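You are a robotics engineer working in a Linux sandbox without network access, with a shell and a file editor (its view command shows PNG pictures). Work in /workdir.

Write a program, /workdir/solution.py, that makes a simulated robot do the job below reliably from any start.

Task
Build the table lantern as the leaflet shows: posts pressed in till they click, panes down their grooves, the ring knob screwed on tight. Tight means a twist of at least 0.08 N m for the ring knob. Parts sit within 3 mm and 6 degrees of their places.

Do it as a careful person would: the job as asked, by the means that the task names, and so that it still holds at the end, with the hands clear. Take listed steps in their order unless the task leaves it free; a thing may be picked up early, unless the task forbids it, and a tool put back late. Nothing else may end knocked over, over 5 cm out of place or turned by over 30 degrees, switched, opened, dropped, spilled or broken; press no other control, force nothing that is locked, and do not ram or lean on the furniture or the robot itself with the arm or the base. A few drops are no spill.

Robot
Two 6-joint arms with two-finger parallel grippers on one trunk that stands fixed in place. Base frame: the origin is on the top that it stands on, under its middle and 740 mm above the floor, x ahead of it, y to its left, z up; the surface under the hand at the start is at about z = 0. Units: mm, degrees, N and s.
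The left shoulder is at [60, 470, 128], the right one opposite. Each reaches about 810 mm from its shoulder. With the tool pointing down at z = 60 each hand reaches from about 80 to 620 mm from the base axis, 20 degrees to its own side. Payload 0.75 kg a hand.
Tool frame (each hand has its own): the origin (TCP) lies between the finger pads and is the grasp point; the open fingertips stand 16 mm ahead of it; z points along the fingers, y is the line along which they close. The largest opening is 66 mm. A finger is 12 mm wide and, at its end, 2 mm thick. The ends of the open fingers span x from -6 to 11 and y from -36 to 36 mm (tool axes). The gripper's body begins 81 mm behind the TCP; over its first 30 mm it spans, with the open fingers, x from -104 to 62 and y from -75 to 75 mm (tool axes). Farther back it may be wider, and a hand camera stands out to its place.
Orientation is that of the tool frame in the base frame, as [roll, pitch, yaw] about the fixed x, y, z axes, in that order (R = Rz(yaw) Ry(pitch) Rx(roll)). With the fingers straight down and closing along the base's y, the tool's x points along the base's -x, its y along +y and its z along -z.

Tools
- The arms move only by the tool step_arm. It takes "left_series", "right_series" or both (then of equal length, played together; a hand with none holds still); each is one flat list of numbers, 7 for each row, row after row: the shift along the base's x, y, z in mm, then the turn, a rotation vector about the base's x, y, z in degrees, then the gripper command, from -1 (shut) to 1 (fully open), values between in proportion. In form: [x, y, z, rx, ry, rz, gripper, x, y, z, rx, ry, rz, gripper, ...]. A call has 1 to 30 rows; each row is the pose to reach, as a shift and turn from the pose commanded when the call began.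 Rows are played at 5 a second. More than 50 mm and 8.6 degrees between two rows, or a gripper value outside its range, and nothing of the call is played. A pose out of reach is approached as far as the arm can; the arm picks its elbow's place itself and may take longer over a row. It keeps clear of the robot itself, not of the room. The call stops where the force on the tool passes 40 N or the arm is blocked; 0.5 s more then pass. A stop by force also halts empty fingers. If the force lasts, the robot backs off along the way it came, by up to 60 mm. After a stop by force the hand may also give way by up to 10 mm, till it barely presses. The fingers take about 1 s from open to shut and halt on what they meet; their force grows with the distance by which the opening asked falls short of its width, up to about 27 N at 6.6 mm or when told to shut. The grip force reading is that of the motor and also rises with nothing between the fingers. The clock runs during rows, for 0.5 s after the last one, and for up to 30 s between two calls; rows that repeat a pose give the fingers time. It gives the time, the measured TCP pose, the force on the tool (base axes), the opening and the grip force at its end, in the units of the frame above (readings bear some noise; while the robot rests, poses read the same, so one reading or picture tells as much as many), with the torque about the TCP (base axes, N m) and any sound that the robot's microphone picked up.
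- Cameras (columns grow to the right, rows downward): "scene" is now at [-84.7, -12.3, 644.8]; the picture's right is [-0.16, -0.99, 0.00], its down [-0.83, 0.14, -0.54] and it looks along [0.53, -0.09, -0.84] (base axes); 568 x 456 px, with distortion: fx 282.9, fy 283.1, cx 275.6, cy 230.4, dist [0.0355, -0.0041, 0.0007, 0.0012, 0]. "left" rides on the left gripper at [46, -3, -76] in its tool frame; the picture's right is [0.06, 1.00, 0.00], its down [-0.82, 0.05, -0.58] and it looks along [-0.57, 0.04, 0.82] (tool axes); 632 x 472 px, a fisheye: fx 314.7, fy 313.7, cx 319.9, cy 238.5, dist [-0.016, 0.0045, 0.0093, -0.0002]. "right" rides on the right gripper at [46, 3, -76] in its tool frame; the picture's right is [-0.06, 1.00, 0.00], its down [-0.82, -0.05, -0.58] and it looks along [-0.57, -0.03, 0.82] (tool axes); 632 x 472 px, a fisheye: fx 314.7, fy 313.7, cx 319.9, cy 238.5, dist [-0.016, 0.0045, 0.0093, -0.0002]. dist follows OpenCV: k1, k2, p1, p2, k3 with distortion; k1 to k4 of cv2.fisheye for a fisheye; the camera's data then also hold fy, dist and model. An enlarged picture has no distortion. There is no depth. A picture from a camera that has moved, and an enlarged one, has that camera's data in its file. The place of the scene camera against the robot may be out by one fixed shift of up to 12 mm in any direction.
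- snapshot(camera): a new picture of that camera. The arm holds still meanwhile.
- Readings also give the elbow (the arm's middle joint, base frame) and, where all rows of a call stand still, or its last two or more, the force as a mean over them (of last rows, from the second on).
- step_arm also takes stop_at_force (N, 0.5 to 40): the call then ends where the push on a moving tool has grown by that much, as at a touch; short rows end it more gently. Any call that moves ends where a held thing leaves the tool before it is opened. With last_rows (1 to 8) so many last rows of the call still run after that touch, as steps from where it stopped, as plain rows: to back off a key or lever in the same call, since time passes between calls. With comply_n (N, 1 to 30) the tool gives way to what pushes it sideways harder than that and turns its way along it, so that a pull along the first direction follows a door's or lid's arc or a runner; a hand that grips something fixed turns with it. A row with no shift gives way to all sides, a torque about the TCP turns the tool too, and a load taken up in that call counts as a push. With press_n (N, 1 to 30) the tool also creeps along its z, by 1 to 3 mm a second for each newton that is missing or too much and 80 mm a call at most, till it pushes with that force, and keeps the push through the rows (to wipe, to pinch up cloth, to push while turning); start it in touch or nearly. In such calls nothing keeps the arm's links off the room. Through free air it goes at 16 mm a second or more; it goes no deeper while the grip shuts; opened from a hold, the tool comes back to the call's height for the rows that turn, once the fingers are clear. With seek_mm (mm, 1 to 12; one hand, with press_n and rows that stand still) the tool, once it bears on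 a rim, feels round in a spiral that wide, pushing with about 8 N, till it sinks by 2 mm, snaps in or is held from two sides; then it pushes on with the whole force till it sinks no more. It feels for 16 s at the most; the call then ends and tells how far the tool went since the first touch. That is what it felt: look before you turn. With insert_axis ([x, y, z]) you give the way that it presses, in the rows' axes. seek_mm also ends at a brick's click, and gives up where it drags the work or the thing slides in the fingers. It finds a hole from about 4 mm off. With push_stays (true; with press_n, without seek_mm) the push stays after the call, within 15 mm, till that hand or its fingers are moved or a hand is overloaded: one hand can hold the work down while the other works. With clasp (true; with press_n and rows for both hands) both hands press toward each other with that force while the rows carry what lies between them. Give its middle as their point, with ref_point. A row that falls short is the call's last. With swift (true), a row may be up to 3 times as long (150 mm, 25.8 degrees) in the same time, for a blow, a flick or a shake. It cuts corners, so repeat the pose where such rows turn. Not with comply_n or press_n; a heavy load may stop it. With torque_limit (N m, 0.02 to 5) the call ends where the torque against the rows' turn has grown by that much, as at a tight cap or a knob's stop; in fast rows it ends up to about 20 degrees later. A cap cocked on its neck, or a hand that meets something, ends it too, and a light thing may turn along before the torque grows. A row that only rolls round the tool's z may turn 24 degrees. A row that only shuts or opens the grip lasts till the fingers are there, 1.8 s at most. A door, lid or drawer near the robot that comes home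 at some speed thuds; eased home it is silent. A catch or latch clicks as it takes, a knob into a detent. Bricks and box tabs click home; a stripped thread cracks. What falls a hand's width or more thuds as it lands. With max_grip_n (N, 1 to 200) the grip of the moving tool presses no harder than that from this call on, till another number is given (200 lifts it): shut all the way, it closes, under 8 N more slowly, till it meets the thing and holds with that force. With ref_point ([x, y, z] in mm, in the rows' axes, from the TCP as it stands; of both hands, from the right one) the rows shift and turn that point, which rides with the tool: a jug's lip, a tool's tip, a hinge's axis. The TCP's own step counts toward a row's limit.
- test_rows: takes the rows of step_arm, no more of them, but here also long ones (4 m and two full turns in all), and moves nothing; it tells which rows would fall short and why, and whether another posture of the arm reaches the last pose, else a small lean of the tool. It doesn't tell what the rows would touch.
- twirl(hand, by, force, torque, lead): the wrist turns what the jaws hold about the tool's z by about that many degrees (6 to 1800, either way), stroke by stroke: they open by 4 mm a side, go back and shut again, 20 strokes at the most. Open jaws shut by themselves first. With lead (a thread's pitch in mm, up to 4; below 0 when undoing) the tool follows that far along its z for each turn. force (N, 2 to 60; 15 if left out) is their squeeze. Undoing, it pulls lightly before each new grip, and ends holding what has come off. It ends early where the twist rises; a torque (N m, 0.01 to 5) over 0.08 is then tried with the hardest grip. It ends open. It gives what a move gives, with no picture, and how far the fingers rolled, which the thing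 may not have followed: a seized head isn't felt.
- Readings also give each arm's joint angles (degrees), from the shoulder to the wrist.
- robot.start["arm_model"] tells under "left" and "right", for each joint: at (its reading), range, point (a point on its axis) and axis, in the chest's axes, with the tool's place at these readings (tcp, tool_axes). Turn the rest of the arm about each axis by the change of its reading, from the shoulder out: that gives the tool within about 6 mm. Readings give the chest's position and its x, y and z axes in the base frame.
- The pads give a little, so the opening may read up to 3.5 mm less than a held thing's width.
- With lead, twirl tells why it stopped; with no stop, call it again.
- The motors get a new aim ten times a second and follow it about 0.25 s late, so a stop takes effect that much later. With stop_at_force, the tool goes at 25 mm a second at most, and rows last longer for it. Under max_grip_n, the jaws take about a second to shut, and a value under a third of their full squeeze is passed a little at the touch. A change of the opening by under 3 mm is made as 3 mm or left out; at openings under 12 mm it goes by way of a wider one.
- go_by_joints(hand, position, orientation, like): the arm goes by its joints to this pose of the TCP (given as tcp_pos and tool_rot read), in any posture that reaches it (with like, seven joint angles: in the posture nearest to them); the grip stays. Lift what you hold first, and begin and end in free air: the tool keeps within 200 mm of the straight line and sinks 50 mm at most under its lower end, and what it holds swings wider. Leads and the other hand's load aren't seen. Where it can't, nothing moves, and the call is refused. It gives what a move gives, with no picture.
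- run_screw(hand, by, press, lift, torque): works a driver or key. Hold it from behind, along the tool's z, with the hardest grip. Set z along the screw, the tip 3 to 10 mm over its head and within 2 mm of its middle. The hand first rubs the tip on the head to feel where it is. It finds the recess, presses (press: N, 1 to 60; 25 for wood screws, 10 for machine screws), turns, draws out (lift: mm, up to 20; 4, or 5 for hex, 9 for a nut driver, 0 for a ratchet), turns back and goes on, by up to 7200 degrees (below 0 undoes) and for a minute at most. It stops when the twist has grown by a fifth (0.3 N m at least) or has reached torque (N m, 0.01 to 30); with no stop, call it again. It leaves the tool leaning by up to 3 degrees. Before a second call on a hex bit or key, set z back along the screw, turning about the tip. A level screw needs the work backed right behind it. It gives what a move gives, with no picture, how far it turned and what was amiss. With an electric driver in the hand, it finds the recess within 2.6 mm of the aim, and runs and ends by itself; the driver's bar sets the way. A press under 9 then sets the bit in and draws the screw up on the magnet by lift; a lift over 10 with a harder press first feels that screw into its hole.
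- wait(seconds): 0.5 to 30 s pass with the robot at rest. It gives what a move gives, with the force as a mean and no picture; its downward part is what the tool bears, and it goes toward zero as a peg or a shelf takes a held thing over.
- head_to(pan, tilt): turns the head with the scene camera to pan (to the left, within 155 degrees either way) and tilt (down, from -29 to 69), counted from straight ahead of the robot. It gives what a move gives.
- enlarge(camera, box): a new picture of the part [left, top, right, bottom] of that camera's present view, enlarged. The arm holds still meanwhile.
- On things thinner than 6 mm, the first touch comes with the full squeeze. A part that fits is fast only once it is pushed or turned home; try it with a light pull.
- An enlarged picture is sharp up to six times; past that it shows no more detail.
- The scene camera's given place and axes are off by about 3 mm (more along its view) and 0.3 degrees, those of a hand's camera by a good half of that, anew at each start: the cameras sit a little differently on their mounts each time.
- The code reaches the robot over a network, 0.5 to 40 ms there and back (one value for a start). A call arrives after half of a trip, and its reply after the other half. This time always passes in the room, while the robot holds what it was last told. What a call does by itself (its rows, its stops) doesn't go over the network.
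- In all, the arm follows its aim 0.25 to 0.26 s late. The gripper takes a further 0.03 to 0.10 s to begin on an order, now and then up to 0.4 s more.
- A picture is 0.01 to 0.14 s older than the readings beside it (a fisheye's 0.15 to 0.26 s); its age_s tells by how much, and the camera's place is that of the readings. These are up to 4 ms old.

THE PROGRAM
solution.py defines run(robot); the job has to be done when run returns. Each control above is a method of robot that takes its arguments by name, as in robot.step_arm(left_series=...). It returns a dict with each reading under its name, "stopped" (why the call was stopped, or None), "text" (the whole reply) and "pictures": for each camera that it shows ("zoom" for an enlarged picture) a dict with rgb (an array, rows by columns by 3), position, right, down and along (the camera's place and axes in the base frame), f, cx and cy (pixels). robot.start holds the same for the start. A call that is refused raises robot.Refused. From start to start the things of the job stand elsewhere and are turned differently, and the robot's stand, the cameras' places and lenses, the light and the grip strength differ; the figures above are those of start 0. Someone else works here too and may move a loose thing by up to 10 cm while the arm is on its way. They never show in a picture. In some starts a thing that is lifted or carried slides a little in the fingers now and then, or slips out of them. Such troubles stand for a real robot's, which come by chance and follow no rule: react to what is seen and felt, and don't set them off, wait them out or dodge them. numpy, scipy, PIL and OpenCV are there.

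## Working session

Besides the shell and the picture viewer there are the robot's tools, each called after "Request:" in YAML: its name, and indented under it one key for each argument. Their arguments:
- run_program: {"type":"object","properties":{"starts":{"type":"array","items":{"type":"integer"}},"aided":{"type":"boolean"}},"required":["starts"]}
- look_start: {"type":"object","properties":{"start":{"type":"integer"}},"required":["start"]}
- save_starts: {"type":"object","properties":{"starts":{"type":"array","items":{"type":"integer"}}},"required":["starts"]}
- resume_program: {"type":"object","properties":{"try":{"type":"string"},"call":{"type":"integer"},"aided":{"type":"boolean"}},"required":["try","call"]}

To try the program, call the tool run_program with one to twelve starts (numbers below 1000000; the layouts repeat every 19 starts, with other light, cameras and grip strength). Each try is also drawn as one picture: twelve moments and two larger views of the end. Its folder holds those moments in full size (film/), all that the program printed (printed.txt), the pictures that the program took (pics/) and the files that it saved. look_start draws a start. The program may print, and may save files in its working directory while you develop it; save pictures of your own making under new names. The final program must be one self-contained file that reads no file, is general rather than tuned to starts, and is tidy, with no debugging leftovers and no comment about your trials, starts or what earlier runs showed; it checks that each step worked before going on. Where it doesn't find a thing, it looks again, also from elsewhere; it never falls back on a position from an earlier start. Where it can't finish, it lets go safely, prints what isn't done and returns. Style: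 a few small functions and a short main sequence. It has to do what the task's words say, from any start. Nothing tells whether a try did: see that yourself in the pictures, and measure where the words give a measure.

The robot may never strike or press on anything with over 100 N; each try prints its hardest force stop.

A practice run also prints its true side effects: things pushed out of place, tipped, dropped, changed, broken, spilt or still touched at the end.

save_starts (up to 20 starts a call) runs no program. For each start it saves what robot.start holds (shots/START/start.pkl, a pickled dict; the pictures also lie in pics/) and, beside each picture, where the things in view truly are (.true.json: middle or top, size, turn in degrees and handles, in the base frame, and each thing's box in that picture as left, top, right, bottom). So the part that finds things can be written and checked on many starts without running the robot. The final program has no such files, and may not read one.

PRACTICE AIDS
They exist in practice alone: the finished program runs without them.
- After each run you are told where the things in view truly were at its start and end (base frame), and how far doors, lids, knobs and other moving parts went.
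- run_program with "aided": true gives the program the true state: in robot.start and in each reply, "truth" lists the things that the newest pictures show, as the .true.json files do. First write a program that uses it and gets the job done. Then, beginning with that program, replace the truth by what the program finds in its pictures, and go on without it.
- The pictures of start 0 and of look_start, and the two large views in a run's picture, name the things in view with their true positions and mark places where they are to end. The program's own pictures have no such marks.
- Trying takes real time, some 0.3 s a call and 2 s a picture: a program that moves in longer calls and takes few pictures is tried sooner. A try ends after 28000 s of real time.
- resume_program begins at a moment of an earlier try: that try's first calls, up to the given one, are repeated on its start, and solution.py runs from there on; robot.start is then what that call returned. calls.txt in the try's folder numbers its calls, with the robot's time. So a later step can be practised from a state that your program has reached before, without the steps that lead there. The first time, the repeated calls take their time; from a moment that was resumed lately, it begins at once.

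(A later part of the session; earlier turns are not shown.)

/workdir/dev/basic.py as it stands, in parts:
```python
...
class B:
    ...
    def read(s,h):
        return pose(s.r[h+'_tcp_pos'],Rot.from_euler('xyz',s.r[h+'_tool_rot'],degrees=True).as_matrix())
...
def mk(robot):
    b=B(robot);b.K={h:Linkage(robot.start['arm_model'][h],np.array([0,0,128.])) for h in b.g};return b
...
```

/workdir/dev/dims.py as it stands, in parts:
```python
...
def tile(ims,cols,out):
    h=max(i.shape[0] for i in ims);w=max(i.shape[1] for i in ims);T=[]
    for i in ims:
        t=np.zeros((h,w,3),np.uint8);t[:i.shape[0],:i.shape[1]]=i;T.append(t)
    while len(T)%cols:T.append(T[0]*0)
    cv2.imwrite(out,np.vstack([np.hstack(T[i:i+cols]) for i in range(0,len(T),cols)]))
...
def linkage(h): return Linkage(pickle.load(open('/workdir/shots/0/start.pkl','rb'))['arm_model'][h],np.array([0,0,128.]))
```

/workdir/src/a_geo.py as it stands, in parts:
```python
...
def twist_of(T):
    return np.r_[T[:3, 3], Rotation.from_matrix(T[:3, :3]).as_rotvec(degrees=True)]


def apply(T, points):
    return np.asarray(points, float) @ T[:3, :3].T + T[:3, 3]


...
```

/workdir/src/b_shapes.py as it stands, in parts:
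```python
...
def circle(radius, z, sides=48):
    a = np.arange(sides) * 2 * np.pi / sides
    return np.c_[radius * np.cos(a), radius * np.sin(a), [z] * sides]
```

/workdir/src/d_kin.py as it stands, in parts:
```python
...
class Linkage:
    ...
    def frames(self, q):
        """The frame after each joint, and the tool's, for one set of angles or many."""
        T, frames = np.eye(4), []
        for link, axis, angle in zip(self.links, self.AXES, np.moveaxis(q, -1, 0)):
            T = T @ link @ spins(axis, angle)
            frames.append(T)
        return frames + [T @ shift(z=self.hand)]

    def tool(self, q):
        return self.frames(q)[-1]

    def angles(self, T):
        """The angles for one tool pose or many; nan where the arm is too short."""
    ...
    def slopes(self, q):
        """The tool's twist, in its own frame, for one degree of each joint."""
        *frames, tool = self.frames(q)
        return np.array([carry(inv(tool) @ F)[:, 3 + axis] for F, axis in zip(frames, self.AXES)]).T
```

View /workdir/start0/pics/000_scene.png

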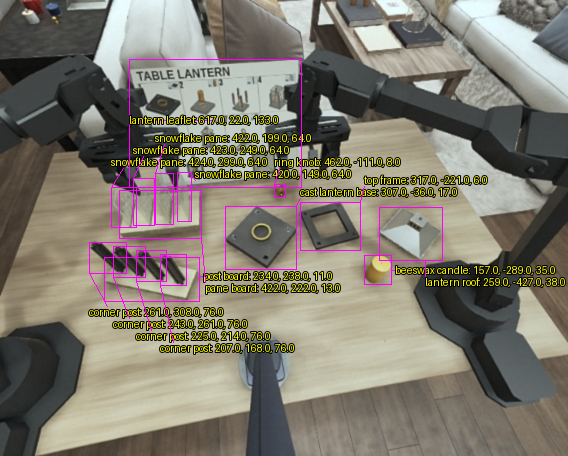

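```bash
cd /workdir; ls shots/0 shots/0/pics; cat shots/0/pics/*scene*.true.json | head -c 5000; echo; python3 -c "
import pickle
s=pickle.load(open('shots/0/start.pkl','rb'))
print([k for k in s]); print({k:v for k,v in s['pictures']['scene'].items() if k!='rgb'}); print(s['arm_model']['left'])"; ls runs/008_start4 runs/008_start4/film; head -c 1500 runs/008_start4/printed.txt
```

```text
shots/0:
pics
start.pkl

shots/0/pics:
000_left.json
000_left.png
000_left.true.json
000_right.json
000_right.png
000_right.true.json
000_scene.json
000_scene.png
000_scene.true.json
{"time_s": 0.0, "things": [{"name": "cast lantern base", "centre": [307.0, -36.0, 17.0], "size": [132.0, 132.0, 34.0], "yaw": -45.0, "tilt": 0, "foot_top_z": [0.0, 34.0], "box": [225, 206, 296, 269]}, {"name": "snowflake pane", "centre": [424.0, 299.0, 64.0], "size": [91.0, 3.0, 114.0], "yaw": -2.0, "tilt": 2, "foot_top_z": [7.0, 121.0], "box": [111, 187, 136, 227]}, {"name": "snowflake pane", "centre": [423.0, 249.0, 64.0], "size": [91.0, 3.0, 114.0], "yaw": -2.0, "tilt": 2, "foot_top_z": [7.0, 121.0], "box": [133, 178, 154, 225]}, {"name": "snowflake pane", "centre": [422.0, 199.0, 64.0], "size": [91.0, 3.0, 114.0], "yaw": -2.0, "tilt": 2, "foot_top_z": [7.0, 121.0], "box": [155, 173, 173, 224]}, {"name": "snowflake pane", "centre": [420.0, 149.0, 64.0], "size": [91.0, 3.0, 114.0], "yaw": -2.0, "tilt": 2, "foot_top_z": [7.0, 121.0], "box": [177, 172, 191, 221]}, {"name": "beeswax candle", "centre": [157.0, -289.0, 35.0], "size": [40.0, 40.0, 70.0], "yaw": -110.0, "tilt": 0, "foot_top_z": [0.0, 70.0], "box": [364, 255, 391, 284]}, {"name": "top frame", "centre": [317.0, -221.0, 6.0], "size": [122.0, 122.0, 12.0], "yaw": -82.0, "tilt": 0, "foot_top_z": [0.0, 12.0], "box": [300, 202, 360, 250]}, {"name": "lantern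 roof", "centre": [259.0, -427.0, 38.0], "size": [116.0, 116.0, 75.0], "yaw": 37.0, "tilt": 0, "foot_top_z": [0.0, 75.0], "box": [379, 207, 442, 260]}, {"name": "corner post", "centre": [261.0, 308.0, 76.0], "size": [16.0, 16.0, 138.0], "yaw": -111.0, "tilt": 0, "foot_top_z": [7.0, 145.0], "box": [89, 242, 126, 273]}, {"name": "corner post", "centre": [243.0, 261.0, 76.0], "size": [16.0, 16.0, 138.0], "yaw": -111.0, "tilt": 0, "foot_top_z": [7.0, 145.0], "box": [113, 246, 145, 277]}, {"name": "corner post", "centre": [225.0, 214.0, 76.0], "size": [16.0, 16.0, 138.0], "yaw": -111.0, "tilt": 0, "foot_top_z": [7.0, 145.0], "box": [136, 250, 166, 281]}, {"name": "corner post", "centre": [207.0, 168.0, 76.0], "size": [16.0, 16.0, 138.0], "yaw": -111.0, "tilt": 0, "foot_top_z": [7.0, 145.0], "box": [160, 254, 186, 285]}, {"name": "ring knob", "centre": [462.0, -111.0, 8.0], "size": [36.0, 23.0, 46.0], "yaw": 93.0, "tilt": 105, "foot_top_z": [-9.0, 25.0], "box": [274, 184, 285, 197]}, {"name": "post board", "centre": [234.0, 238.0, 11.0], "size": [200.0, 70.0, 21.0], "yaw": -111.0, "tilt": 0, "foot_top_z": [0.0, 21.0], "box": [104, 257, 199, 301]}, {"name": "pane board", "centre": [422.0, 222.0, 13.0], "size": [200.0, 120.0, 25.0], "yaw": -92.0, "tilt": 0, "foot_top_z": [0.0, 25.0], "box": [119, 190, 201, 238]}, {"name": "lantern leaflet", "centre": [617.0, 22.0, 133.0], "size": [420.0, 193.0, 265.0], "yaw": -92.0, "tilt": 0, "foot_top_z": [0.0, 265.0], "box": [129, 59, 301, 187]}]}
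['stopped', 'text', 'clock', 'left_tcp_pos', 'left_tool_rot', 'left_force', 'left_ft_torque', 'left_finger_gap', 'left_grip_force', 'left_joint angles', 'left_elbow', 'right_tcp_pos', 'right_tool_rot', 'right_force', 'right_ft_torque', 'right_finger_gap', 'right_grip_force', 'right_joint angles', 'right_elbow', 'chest position', 'chest axes', 'head pan, tilt', 'pictures', 'arm_model']
{'position': array([-84.7, -12.3, 644.8]), 'right': array([-0.1612, -0.9869,  0.    ]), 'down': array([-0.8295,  0.1355, -0.5419]), 'along': array([ 0.5348, -0.0874, -0.8405]), 'f': 282.9, 'cx': 275.6, 'cy': 230.4, 'fy': 283.1, 'dist': array([ 0.0355, -0.0041,  0.0007,  0.0012,  0.    ]), 'model': 'radial', 'age_s': 0.052}
{'at': [50.32, 7.85, 0.0, 77.52, 0.03, 95.88, 50.01], 'range': [[-175.0, 175.0], [-104.0, 70.0], [0.0, 0.0], [2.0, 178.0], [-175.0, 175.0], [-105.0, 126.0], [-175.0, 175.0]], 'point': [[60.0, 470.0, -48.0], [60.0, 470.0, 0.0], [60.0, 470.0, 0.0], [123.8, 393.1, 289.1], [251.1, 239.7, 305.3], [314.8, 163.0, 313.3], [313.3, 164.7, 208.6]], 'axis': [[0.0, 0.0, -1.0], [0.7696, 0.6385, 0.0], [0.0, 0.0, 0.0], [0.7696, 0.6385, 0.0], [-0.6365, 0.7671, -0.0808], [0.7696, 0.6385, -0.0005], [0.0143, -0.0165, 0.9998]], 'slides': [False, False, False, False, False, False, False], 'tcp': [312.0, 166.2, 113.6], 'tool_axes': [[-0.9999, 0.0045, 0.0135], [0.0048, 0.9999, 0.0164], [-0.0135, 0.0164, -0.9998]]}
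runs/008_start4:
calls.txt
film
film.png
log.pkl
pics
printed.txt
reach.pkl
solution.py

runs/008_start4/film:
00_0s.png
01_6s.png
02_16s.png
03_27s.png
04_33s.png
05_39s.png
06_44s.png
07_52s.png
08_59s.png
09_65s.png
10_70s.png
11_74s.png
1 65.9 0.0
0.3 42.8 0.1
-0.4 20.2 0.0
-0.85 4.0 0.0
-1 0.0 25.7
487 300.1450664997101
```

```bash
cd /workdir
cat > dev/lay.py <<'E'
import json,numpy as np,cv2
ims=[]
for s in range(19):
    th=json.load(open(f'/workdir/shots/{s}/pics/000_scene.true.json'))['things']
    im=np.full((290,420,3),255,np.uint8);P=lambda x,y:(int(210-y*0.35),int(260-x*0.35))
    for y in(470,-470): cv2.circle(im,P(60,y),int(105*.35),(0,0,0),1);cv2.circle(im,P(60,y),int(490*.35),(200,200,255),1)
    cv2.circle(im,P(0,0),int(45*.35),(0,0,0),1)
    for t in th:
        a=np.radians(t['yaw']);R=np.array([[np.cos(a),-np.sin(a)],[np.sin(a),np.cos(a)]])
        c=(np.array([[1,1],[-1,1],[-1,-1],[1,-1]])*np.array(t['size'][:2])/2)@R.T+t['centre'][:2]
        col={'cast lantern base':(0,0,255),'ring knob':(255,0,255),'beeswax candle':(0,180,255),'top frame':(255,0,0),'lantern roof':(0,150,0)}.get(t['name'],(90,90,90))
        cv2.polylines(im,[np.array([P(*p) for p in c])],True,col,1,cv2.LINE_AA)
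    cv2.putText(im,f'{s} n={len(th)}',(5,15),0,.5,(0,0,0));im[-1]=0;im[:,-1]=0;ims.append(im)
ims.append(ims[0]*0)
cv2.imwrite('/tmp/m.png',np.vstack([np.hstack(ims[i:i+4]) for i in range(0,20,4)]))
E
python3 dev/lay.py; python3 - <<'E'
import pickle,re,collections
R=pickle.load(open('/workdir/runs/008_start4/reach.pkl','rb'))
print(R[0][0],R[0][1])
seen=set()
for r in R:
    k=re.sub(r'[-\d.]+','#',r[2])[:150]
    if k not in seen and len(seen)<5: seen.add(k);print(r[1].round(0),r[2][:700]);print()
E
sed -n 1,60p runs/008_start4/solution.py
```

```text
[-5.34711446e+01 -3.72972771e+00  8.44293390e+01 -5.22935930e-16
  9.93003888e+01 -5.34711446e+01] [-83.50995445  20.84162993 106.14099876  33.96459208  57.74054843
  70.83716313]
[-84.  21. 106.  34.  58.  71.] left hand would fall short: row 9, 10 (row 9: the arm would meet the robot's body; short by 31.0 mm and 21.0 degrees; no clear posture reaches the last pose from here; it does with the tool turned by [-2.0, 15.0, 0.0] degrees about the base axes)

[-27.   9.  90. -27. 109. -45.] every row is in reach

[-120.  -60.  144.    5.   91.  -48.] left hand would fall short: row 4, 5, 6, 7, 8, 9, 10 (row 4: the arm would meet the robot's body; short by 21.0 mm and 4.0 degrees; no clear posture reaches the last pose from here; it does with the tool turned by [-5.0, 14.0, -2.0] degrees about the base axes)

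[ -98.   16.   76.   -5.   79. -150.] left hand would fall short: row 6, 7, 8, 9, 10 (row 6: the arm would meet the robot's body; short by 31.0 mm and 5.0 degrees; no clear posture reaches the last pose from here)

[ -90.   27.   90.   17.   73. -125.] left hand would fall short: row 7, 8, 9, 10 (row 7: the arm would meet the robot's body; short by 24.0 mm and 2.0 degrees; no clear posture reaches the last pose from here)

import sys; sys.path.insert(0,'/workdir/dev')
from basic import *
def run(robot):
    b=mk(robot);K=b.K
    goT(b,'right',pose([260,-260,300],down(0)))
    goT(b,'left',pose([260,130,250],down(0)))
    R=rot([0,0,90])@down(0,-50)
    goT(b,'right',pose([260,-150,250],R),hold=5)
    for yaw in (0,-90,-180):
        goT(b,'left',pose([260,130,250],down(yaw)),hold=5)
        b.zoom('right',[260,130,330],150,f'side{yaw}');b.log[-1]['other']=b.read('left')
        b.zoom('right',[260,130,280],70,f'side{yaw}');b.log[-1]['other']=b.read('left')
    goT(b,'left',pose([260,130,250],down(0)),hold=5)
    for g in (1,0.3,-0.4,-0.85,-1):
        goT(b,'left',b.cmd['left'],g=g,hold=8)
        print(g,b.r['left_finger_gap'],b.r['left_grip_force'])
        b.zoom('left',b.read('left')[:3,3],55,f'own{g}')
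    goT(b,'left',pose([260,130,250],down(0)),g=1,hold=5)
    goT(b,'right',pose([300,-420,280],down(0)))
    rng=np.random.default_rng(0);out=[];t0=time.time()
    h='left'
    goT(b,'left',pose([260,200,280],down(0)),g=1,hold=5)
    while len(out)<500:
        T=pose([rng.uniform(-30,330),rng.uniform(-60,460),rng.uniform(20,280)],down(rng.uniform(-180,180),rng.uniform(-45,45)))
        q=K[h].angles(T)
        if np.isnan(q).any() or (q<K[h].low+2).any() or (q>K[h].high-2).any() or q[4]<15 or abs(q[3])>100: continue
        q0=K[h].angles(b.cmd[h]);C=b.cmd[h];rows=[]
        for i in range(1,11):
            X=K[h].tool(q0+(q-q0)*i/10);rows+=list(X[:3,3]-C[:3,3])+list(twist_of(X@inv(C))[3:])+[1]
        try: txt=robot.test_rows(left_series=[float(x) for x in rows])['text']
        except Exception as e: txt='refused '+str(e)
        out.append((q0,q,txt))
        if time.time()-t0>300: break
    print(len(out),time.time()-t0)
    pickle.dump(out,open('reach.pkl','wb'))
    b.save()
```

View /tmp/m.png

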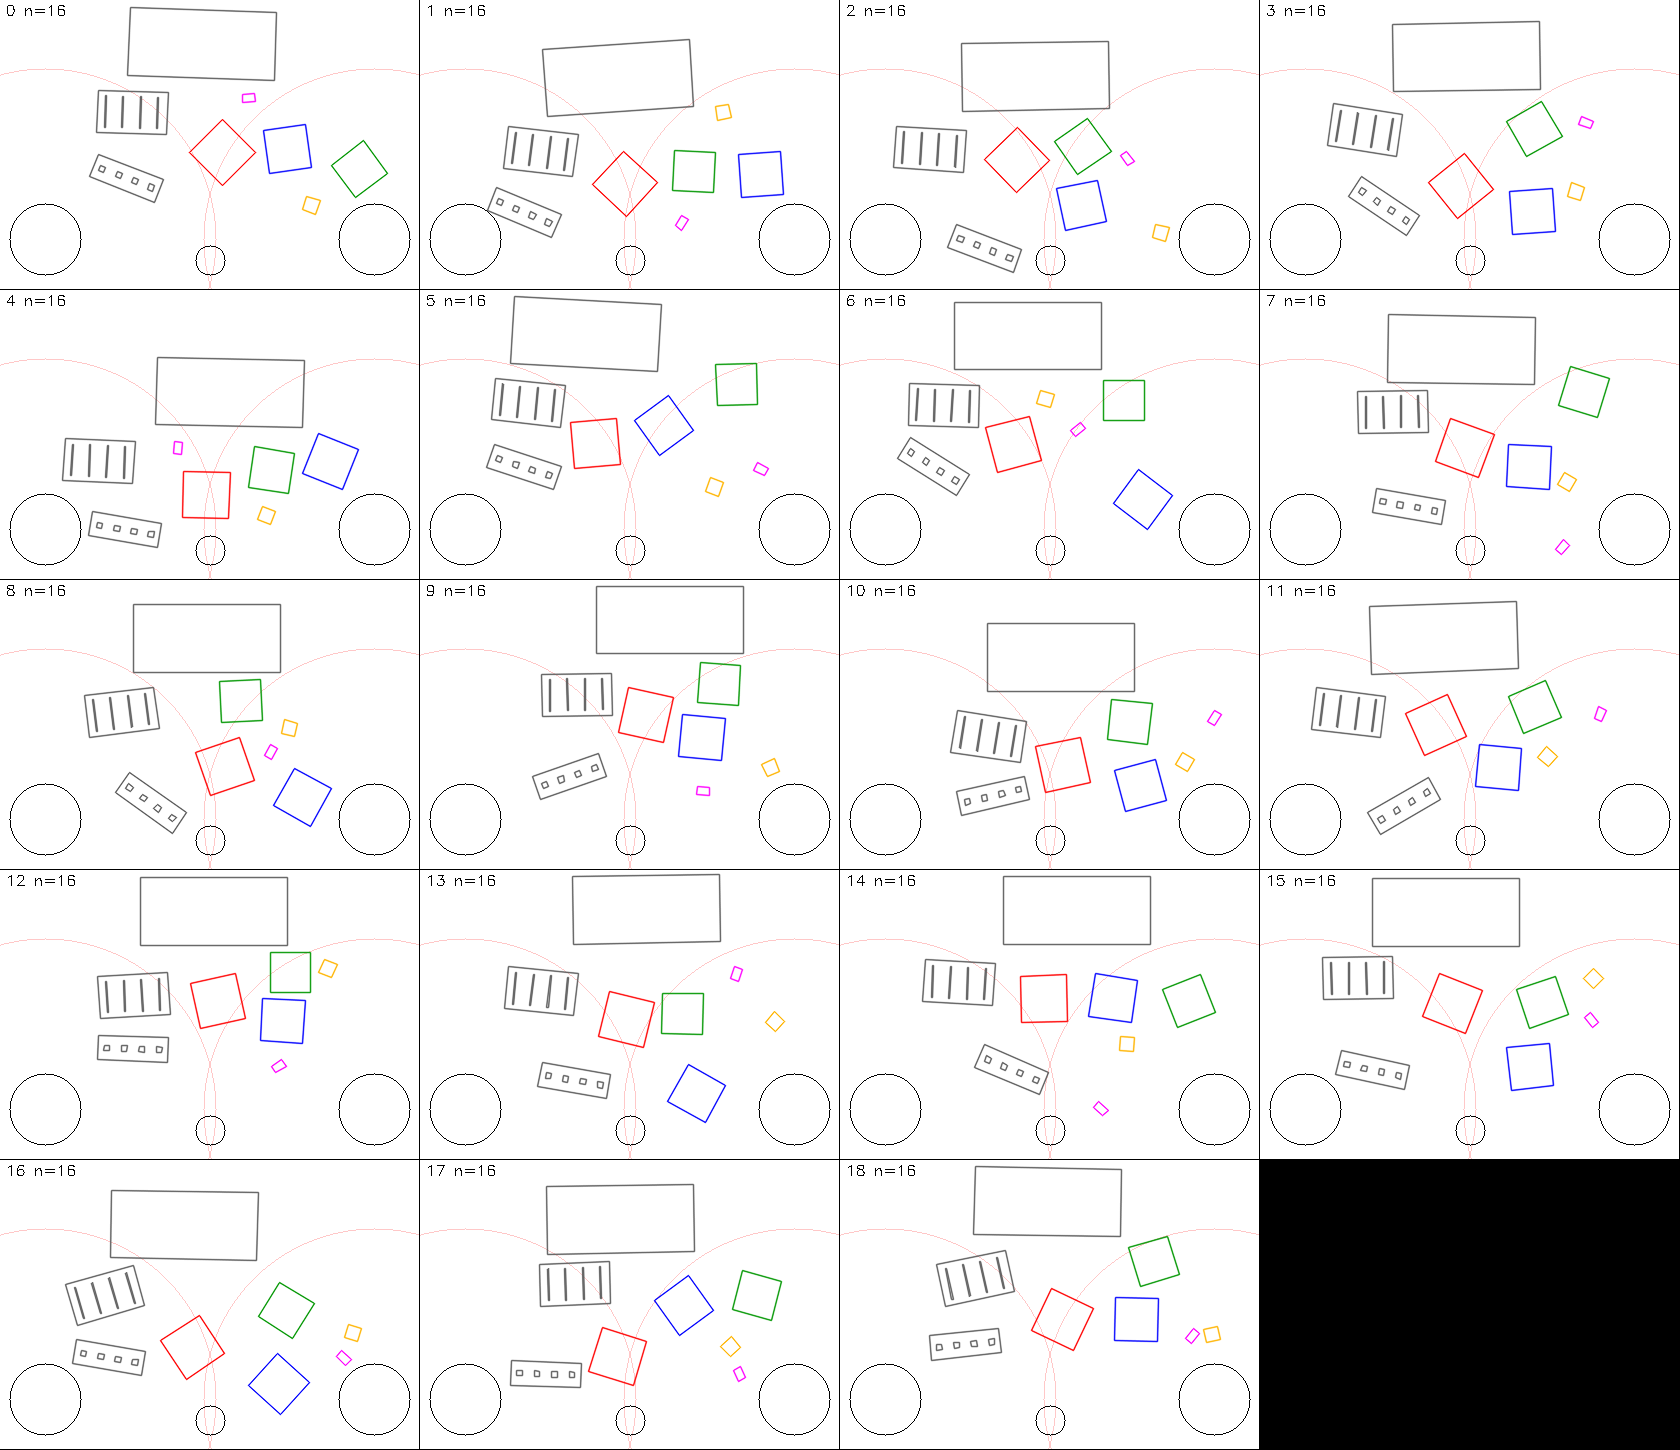

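```bash
cd /workdir; cat > dev/selfcol.py <<'E'
exec(open('/workdir/dev/dims.py').read())
import re
R=pickle.load(open('/workdir/runs/008_start4/reach.pkl','rb'));K=linkage('left')
Q=[];Y=[]
for q0,q,t in R:
    if 'every row' in t: n=11
    elif "robot's body" in t: n=int(re.search(r'row (\d+)',t).group(1))
    else: continue
    for i in range(max(1,n-2),min(n,10)+1): Q.append(q0+(q-q0)*i/10);Y.append(i==n)
Q=np.array(Q);Y=np.array(Y);print(len(Q),Y.sum())
F=K.frames(Q);T=F[-1]
im=np.full((700,1500,3),255,np.uint8)
for t,f,y,q in zip(T,F[4],Y,Q):
    c=(0,0,255) if y else (0,160,0);p=t[:3,3]
    cv2.circle(im,(int(550-p[1]),int(500-p[0])),2,c,-1)
    cv2.circle(im,(int(700+q[4]*3),int(350-q[3]*3)),2,c,-1)
    cv2.circle(im,(int(1300+q[5]),int(650-q[4]*4)),2,c,-1)
cv2.circle(im,(550,500),45,0);cv2.circle(im,(80,440),105,0)
cv2.imwrite('/tmp/m.png',im)
pickle.dump((Q,Y),open('/tmp/qy.pkl','wb'))
E
python3 dev/selfcol.py
```

```text
1114 226
```

View /tmp/m.png

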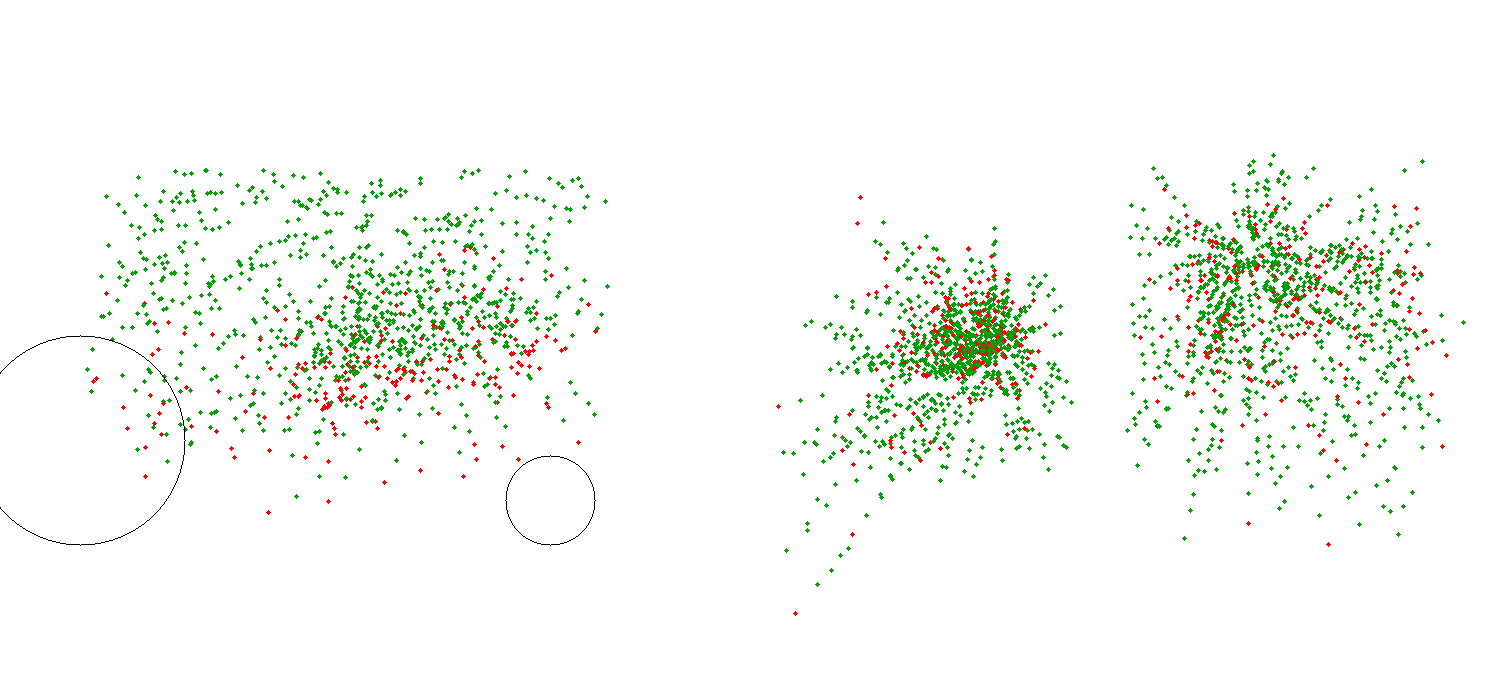

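```bash
cd /workdir; cat > dev/selfcol2.py <<'E'
exec(open('/workdir/dev/dims.py').read())
Q,Y=pickle.load(open('/tmp/qy.pkl','rb'));K=linkage('left')
F=K.frames(Q);T=F[-1]
ims=[]
for z in (0,-100,-200):
  for mode in (0,1):
    im=np.full((450,560,3),255,np.uint8)
    for t,y in zip(T,Y):
        c=(0,0,255) if y else (0,160,0);p=apply(t,[0,0,z])
        cv2.circle(im,(int(440-p[1]*.8),int(350-p[0]*.8)) if mode==0 else (int(150+p[0]*.8),int(440-p[2]*.8)),2,c,-1)
    if mode==0: cv2.circle(im,(440,350),36,0);cv2.circle(im,(int(440-376),int(350-48)),84,0)
    else: cv2.line(im,(150,0),(150,450),0)
    ims.append(im)
tile(ims[0::2]+ims[1::2],3,'/tmp/m.png')
E
python3 dev/selfcol2.py
```

```text
(no output)
```

View /tmp/m.png

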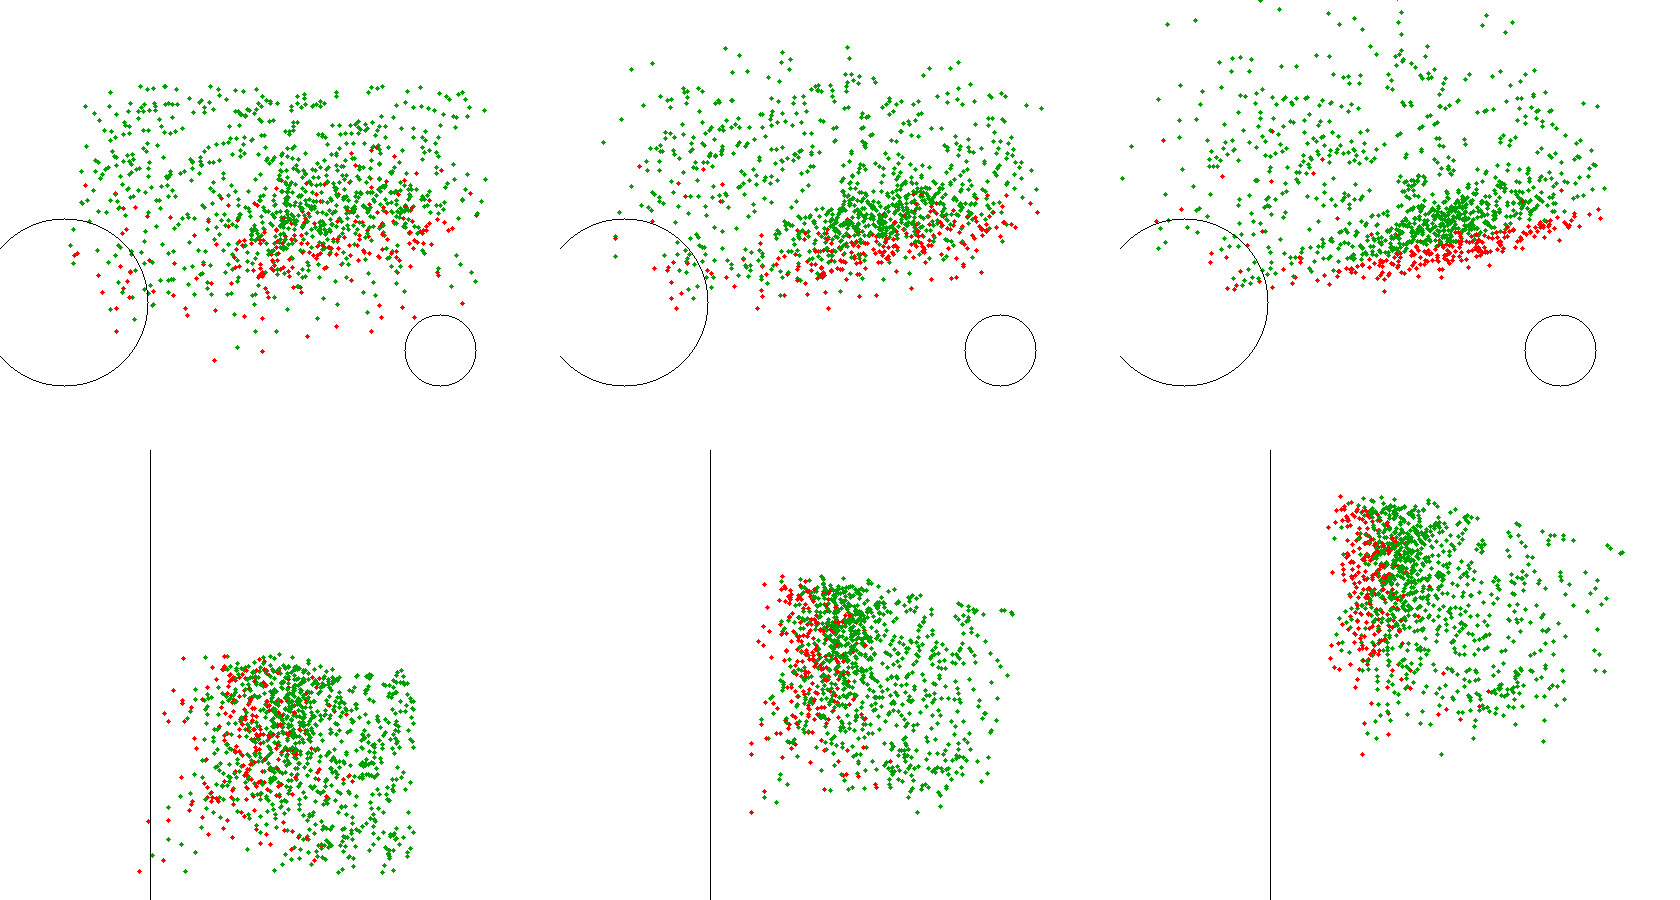

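```bash
cd /workdir; cat > dev/selfcol3.py <<'E'
exec(open('/workdir/dev/dims.py').read())
import re
Q,Y=pickle.load(open('/tmp/qy.pkl','rb'));K=linkage('left')
im=np.full((600,1300,3),255,np.uint8)
for q,y in zip(Q,Y):
    c=(0,0,255) if y else (0,160,0)
    cv2.circle(im,(int((q[0]+100)*8),int(300-q[1]*4)),2,c,-1)
    cv2.circle(im,(int(700+(q[0]+100)*8),int(600-q[2]*3.3)),2,c,-1)
for a in range(-100,-20,10): cv2.putText(im,str(a),((a+100)*8,590),0,.4,0);cv2.line(im,((a+100)*8,0),((a+100)*8,600),(200,200,200))
cv2.imwrite('/tmp/m.png',im)
print(Q[~Y][:,0].min(),np.sort(Q[~Y][:,0])[:20]);k=Y&(Q[:,0]>-74);print(np.c_[Q[k],K.tool(Q[k])[:,:3,3]].round(0))
R=pickle.load(open('/workdir/runs/008_start4/reach.pkl','rb'))
import collections
print(collections.Counter(re.sub(r'[-\d.]+','#',r[2].split('(row')[-1])[:170] for r in R).most_common(12))
E
python3 dev/selfcol3.py
```

```text
-77.99369682787083 [-77.99 -77.94 -77.65 -77.51 -77.5  -77.48 -77.32 -77.31 -77.27 -77.24 -77.22 -77.21 -77.16 -77.1  -77.09 -77.06 -77.03 -77.   -76.87 -76.82]
[[ -44.   -4.  140.    8.   78. -160.  177.  395.   50.]
 [ -30.  -60.  155.  -16.   90.   93.   77.  396.  111.]
 [   1.  -40.  159.  -23.   73.  -56.  145.  397.   70.]
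 [ -48.  -49.  151.  -10.   86.   96.   86.  390.  111.]
 [   7.  -14.  147.  -25.   74.  146.  196.  406.   64.]
 [ -62.  -57.  150.   -4.   96.  -21.   71.  422.  128.]
 [  19.  -47.  155.   -9.   88.  112.  119.  457.   92.]
 [ -72.  -64.  155.   -8.   88.  -92.   52.  405.  107.]
 [ -70.  -21.  115.   -9.  110.  117.   89.  304.  228.]
 [ -72.  -40.  152.    3.   79.    5.   97.  387.   87.]
 [  73.  -17.  124.   13.   94.   -5.   70.  660.  163.]
 [ -44.  -58.  154.   -6.   82. -101.  104.  399.  107.]
 [ -36.  -16.  151.   21.   62. -142.  206.  444.   37.]
 [ -71.  -31.  152.   -7.   72.  -25.   73.  358.   69.]
 [ -69.   -9.  161.  -61.   51.  142.  -13.  281.   23.]
 [ -17.  -30.  149.  -21.   71.  108.  167.  366.   85.]
 [ -48.  -21.  163.  -88.   32.  -52.  138.  225.   58.]
 [ -73.  -11.  124.   -6.   84.  119.  103.  256.  124.]
 [ -27.  -10.  139.   -7.   80.  125.  178.  381.   73.]
 [ -61.  -17.  141.  -31.   77.  133.   49.  281.  100.]
 [ -45.   -9.  143.    3.   79.   -2.  150.  392.   57.]
 [ -74.   28.   60.  -16.  106.  110.  134.   28.  192.]
 [  73.  -42.  130.   23.  102.  -88.   18.  596.  220.]
 [ -74.   17.   83.  -16.   94.  113.  117.   77.  156.]
 [ -34.  -63.  150.   -5.   96.  115.   93.  427.  136.]
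 [ -73.  -59.  160.  -16.   85.  109.   23.  404.   87.]]
[('every row is in reach', 218), (" #: the arm would meet the robot's body; short by # mm and # degrees; no clear posture reaches the last pose from here)", 118), (" #: the arm would meet the robot's body; short by # mm and # degrees; no clear posture reaches the last pose from here; it does with the tool turned by [#, #, #] degrees ", 103), (' #: joint # at its end (# is at the shoulder); short by # mm and # degrees; another posture of the arm reaches the last pose)', 40), (" #: the arm would meet the robot's body; short by # mm and # degrees; another posture of the arm reaches the last pose)", 5), (' #: the arm is stretched; short by # mm and # degrees; another posture of the arm reaches the last pose)', 1), (' #: joint # at its end (# is at the shoulder); short by # mm and # degrees; no clear posture reaches the last pose from here; it does with the tool turned by [#, #, #] de', 1), (' #: joint #, # at its end (# is at the shoulder); short by # mm and # degrees; another posture of the arm reaches the last pose)', 1)]
```

View /tmp/m.png

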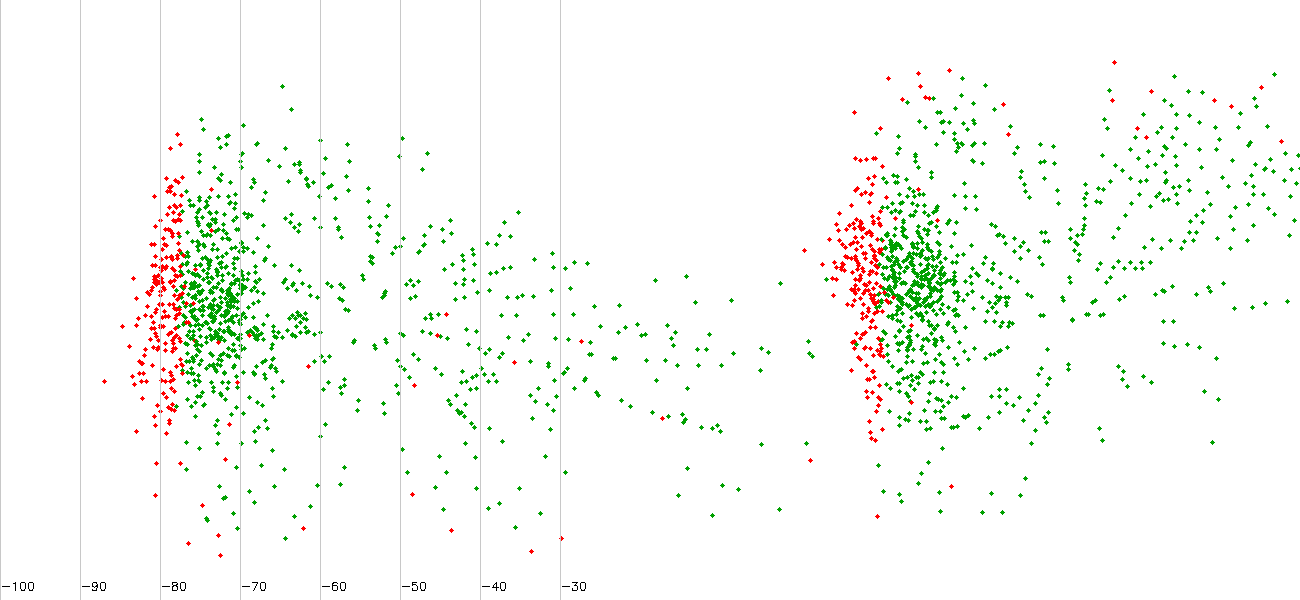

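```bash
cd /workdir; cat > solution.py <<'E'
import sys; sys.path.insert(0,'/workdir/dev')
from basic import *
def run(robot):
    b=mk(robot);K=b.K
    for h,s in (('left',-1),('right',1)):
        o='right' if h=='left' else 'left'
        b.goq(o,np.array([0,-20,80,0,100,0.]))
        b.goq(h,np.array([s*70,-20,90,0,100,0.]))
        for w in (76,78,80,85,90,95):
            q=np.array([s*w,-20,90,0,100,0.]);X=K[h].tool(q);C=b.cmd[h]
            print(h,w,robot.test_rows(**{h+'_series':[float(x) for x in list(X[:3,3]-C[:3,3])+list(twist_of(X@inv(C))[3:])+[1]]})['text'][:150])
        b.goq(h,np.array([s*90,-20,90,0,100,0.]));print(b.r[h+'_joint angles'])
        robot.snapshot(camera='scene')
        b.cmd[h]=b.read(h)
        try:
            X=K[h].tool(np.array([s*95,-20,90,0,100,0.]))
            r=robot.go_by_joints(hand=h,position=[float(x) for x in X[:3,3]],orientation=[float(x) for x in Rotation.from_matrix(X[:3,:3]).as_euler('xyz',degrees=True)]);b.r=r;print('gbj',r[h+'_joint angles'])
        except robot.Refused as e: print('refused',e)
        b.cmd[h]=b.read(h)
        b.goq(h,np.array([0,-20,80,0,100,0.]))
        for w in (-60,-70,-76,-80,-90):
            q=np.array([s*w,-20,80,0,100,0.]);rows=[];C=b.cmd[h]
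            for f in (.25,.5,.75,1):
                X=K[h].tool(q*[f,1,1,1,1,1]);rows+=list(X[:3,3]-C[:3,3])+list(twist_of(X@inv(C))[3:])+[1]
            print(h,w,robot.test_rows(**{h+'_series':[float(x) for x in rows]})['text'][:100])
E
```

```text
(no output)
```

Request:
run_program:
  starts: [2]

```text
start 2: the program ran to its end; ended at 31 s after 35 calls; force stops 0; side effects: none; picture: runs/009_start2/film.png
truly, at the start (base frame, mm): cast lantern base middle [285.0, 95.0, 17.0], turned -136.0 degrees; snowflake pane middle [322.0, 419.0, 64.0], turned -4.0 degrees; snowflake pane middle [318.0, 369.0, 64.0], turned -4.0 degrees; snowflake pane middle [315.0, 319.0, 64.0], turned -4.0 degrees; snowflake pane middle [311.0, 269.0, 64.0], turned -4.0 degrees; beeswax candle middle [78.0, -316.0, 35.0], turned -105.0 degrees; top frame middle [156.0, -90.0, 6.0], turned 102.0 degrees; lantern roof middle [324.0, -94.0, 38.0], turned 125.0 degrees; corner post middle [60.0, 256.0, 76.0], turned -111.0 degrees; corner post middle [42.0, 209.0, 76.0], turned -111.0 degrees; corner post middle [24.0, 163.0, 76.0], turned -111.0 degrees; corner post middle [6.0, 116.0, 76.0], turned -111.0 degrees; ring knob middle [290.0, -221.0, 8.0], turned -143.0 degrees; lantern leaflet middle [525.0, 41.0, 133.0], turned -89.0 degrees; pane board middle [316.0, 342.0, 13.0], turned -94.0 degrees; post board middle [33.0, 186.0, 11.0], turned -111.0 degrees
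truly, at the end (base frame, mm): cast lantern base middle [285.0, 95.0, 17.0], turned -136.0 degrees; snowflake pane middle [322.0, 419.0, 64.0], turned -4.0 degrees; snowflake pane middle [318.0, 369.0, 64.0], turned -4.0 degrees; snowflake pane middle [315.0, 319.0, 64.0], turned -4.0 degrees; snowflake pane middle [311.0, 269.0, 64.0], turned -4.0 degrees; beeswax candle middle [78.0, -316.0, 35.0], turned -105.0 degrees; top frame middle [156.0, -90.0, 6.0], turned 102.0 degrees; lantern roof middle [324.0, -94.0, 38.0], turned 125.0 degrees; corner post middle [60.0, 256.0, 76.0], turned -111.0 degrees; corner post middle [42.0, 209.0, 76.0], turned -111.0 degrees; corner post middle [24.0, 163.0, 76.0], turned -111.0 degrees; corner post middle [6.0, 116.0, 76.0], turned -111.0 degrees; ring knob middle [290.0, -221.0, 8.0], turned -143.0 degrees; pane board middle [316.0, 342.0, 13.0], turned -94.0 degrees
egrees; no clear posture reaches the last pos
left 90 left hand would fall short: row 1 (row 1: the arm would meet the robot's body; short by 60.0 mm and 13.0 degrees; no clear posture reaches the last po
left 95 left hand would fall short: row 1 (row 1: the arm would meet the robot's body; short by 83.0 mm and 18.0 degrees; no clear posture reaches the last po
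!! None ["left hand out of reach, approached as far as the arm can: row 3 (row 3: the arm would meet the robot's body; short by 12.0 mm and 2.0 degrees)"]
[76.4, -19.4, 0.0, 89.4, 1.1, 100.8, -0.5]
refused it found no way there; nothing moved
left -60 every row is in reach
left -70 left hand would fall short: row 4 (row 4: the arm would meet the robot's body; short by 26.0 mm and 
left -76 left hand would fall short: row 4 (row 4: the arm would meet the robot's body; short by 56.0 mm and 
left -80 left hand would fall short: row 4 (row 4: the arm would meet the robot's body; short by 75.0 mm and 
left -90 left hand would fall short: row 3, 4 (row 3: the arm would meet the robot's body; short by 13.0 mm a
right 76 every row is in reach
right 78 every row is in reach
right 80 right hand would fall short: row 1 (row 1: the arm would meet the robot's body; short by 10.0 mm and 2.0 degrees; no clear posture reaches the last po
right 85 right hand would fall short: row 1 (row 1: the arm would meet the robot's body; short by 34.0 mm and 7.0 degrees; no clear posture reaches the last po
right 90 right hand would fall short: row 1 (row 1: the arm would meet the robot's body; short by 58.0 mm and 13.0 degrees; no clear posture reaches the last p
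right 95 right hand would fall short: row 1 (row 1: the arm would meet the robot's body; short by 81.0 mm and 17.0 degrees; no clear posture reaches the last p
!! None ["right hand out of reach, approached as far as the arm can: row 3 (row 3: the arm would meet the robot's body; short by 10.0 mm and 2.0 degrees)"]
[76.0, -19.4, 0.0, 87.9, 1.7, 101.6, -0.8]
refused it found no way there; nothing moved
right -60 every row is in reach
right -70 right hand would fall short: row 4 (row 4: the arm would meet the robot's body; short by 26.0 mm and
right -76 right hand would fall short: row 4 (row 4: the arm would meet the robot's body; short by 55.0 mm and
right -80 right hand would fall short: row 4 (row 4: the arm would meet the robot's body; short by 75.0 mm and
right -90 right hand would fall short: row 3, 4 (row 3: the arm would meet the robot's body; short by 15.0 mm
```

```bash
cd /workdir
cat > dev/stiff.py <<'E'
exec(open('/workdir/dev/dims.py').read())
import glob
rows=[]
for f in sorted(glob.glob('/workdir/runs/00[5-8]*/log.pkl')):
    L=pickle.load(open(f,'rb'))
    if isinstance(L,dict): print(f,L.keys());continue
    for l in L:
        h=l.get('h')
        if h not in('left','right') or l.get('cmd') is None: continue
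        K=linkage(h);r=l['r'];q=np.array(r[h+'_joint angles'])[K.USED]*K.signs;qc=K.angles(l['cmd']);T=K.tool(q)
        J=K.slopes(q);w=np.r_[T[:3,:3].T@r[h+'_force']/1000,T[:3,:3].T@r[h+'_ft_torque']*np.pi/180]
        rows.append(np.r_[qc-q,J.T@w*180/np.pi,q])
    print(f,len(rows))
R=np.array(rows);R=R[~np.isnan(R).any(1)]
for j in range(6):
    A=np.c_[R[:,j],np.ones(len(R))];c=np.linalg.lstsq(A,R[:,6+j],rcond=None)[0]
    print(j,c.round(3),'res',(A@c-R[:,6+j]).std().round(3),'sd',R[:,6+j].std().round(3),R[:,j].min().round(2),R[:,j].max().round(2))
E
python3 dev/stiff.py; sed -n 1,40p runs/006_start1/solution.py; ls runs/006_start1
```

```text
/workdir/runs/005_start0/log.pkl 20
/workdir/runs/006_start1/log.pkl 165
/workdir/runs/007_start1/log.pkl 180
/workdir/runs/008_start4/log.pkl 191
0 [-0.   -0.01] res 0.236 sd 0.237 -4.55 42.91
1 [-0.03 -0.01] res 0.271 sd 0.279 -7.19 27.96
2 [ 0.   -0.02] res 0.456 sd 0.457 -56.93 22.62
3 [-0.  0.] res 0.115 sd 0.115 -171.85 62.4
4 [-0.    0.01] res 0.263 sd 0.264 -18.51 59.49
5 [ 0. -0.] res 0.027 sd 0.027 -121.1 114.57
import sys; sys.path.insert(0,'/workdir/dev')
from basic import *
for f in ('a_geo','d_kin'): exec(open(f'/workdir/src/{f}.py').read())
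np.set_printoptions(precision=2,suppress=True,linewidth=170)
def run(robot):
    b=B(robot)
    K={h:Linkage(robot.start['arm_model'][h],np.array([0,0,128.])) for h in b.g}
    for h in K:
        q=np.array(b.r[h+'_joint angles'])[Linkage.USED]*K[h].signs
        print(h,K[h].upper,K[h].fore,K[h].hand,K[h].crank,twist_of(inv(K[h].tool(q))@b.read(h)),K[h].angles(b.read(h))-q)
    def goq(h,q,**k):
        q0=K[h].angles(b.cmd[h]);n=int(np.ceil(np.abs(q-q0).max()/3.5+1e-6))
        for c in range(0,n,28):
            rows=[];C=b.cmd[h]
            for i in range(c+1,min(n,c+28)+1):
                T=K[h].tool(q0+(q-q0)*i/n)
                rows+=list(T[:3,3]-C[:3,3])+list(twist_of(T@inv(C))[3:])+[1]
            b.r=robot.step_arm(**{h+'_series':[float(x) for x in rows]});b.cmd[h]=T
            if b.r['stopped'] or 'short' in b.r['text']: print(b.r['text'][:300], b.r['text'][-300:])
    # reach limits
    for h in ('left',):
        C=b.cmd[h]
        for e in (40,35,30,25,20,15):
            q=np.array([-60,30,e,0,150-e,-60.]);q[1]=max(30,180-120-e);q[4]=180-q[1]-q[2]
            T=K[h].tool(q)
            print(q,robot.test_rows(**{h+'_series':[float(x) for x in list(T[:3,3]-C[:3,3])+list(twist_of(T@inv(C))[3:])+[1]]})['text'])
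        for p in (120,123,125,126):
            q=np.array([-60,25,40,0,p,-60.])
            T=K[h].tool(q)
            print(q,robot.test_rows(**{h+'_series':[float(x) for x in list(T[:3,3]-C[:3,3])+list(twist_of(T@inv(C))[3:])+[1]]})['text'])
    b.go('right',pose([300,-420,280],down(0)))
    P=[t for t in robot.start['truth'] if 'base' in t['name']][0]['centre']
    h='left'
    q0=K[h].angles(pose([P[0]-30,P[1]+20,150],down(-20)))
    print(q0)
    goq(h,q0);b.zoom(h,P,85,'start')
    for j in range(6):
        st=[0.15,0.25,0.3,0.3,0.3,0.4][j]
        for k in list(range(1,7))+list(range(5,-7,-1))+list(range(-5,1)):
            q=q0.copy();q[j]+=st*k
calls.txt
film
film.png
log.pkl
pics
printed.txt
solution.py
```

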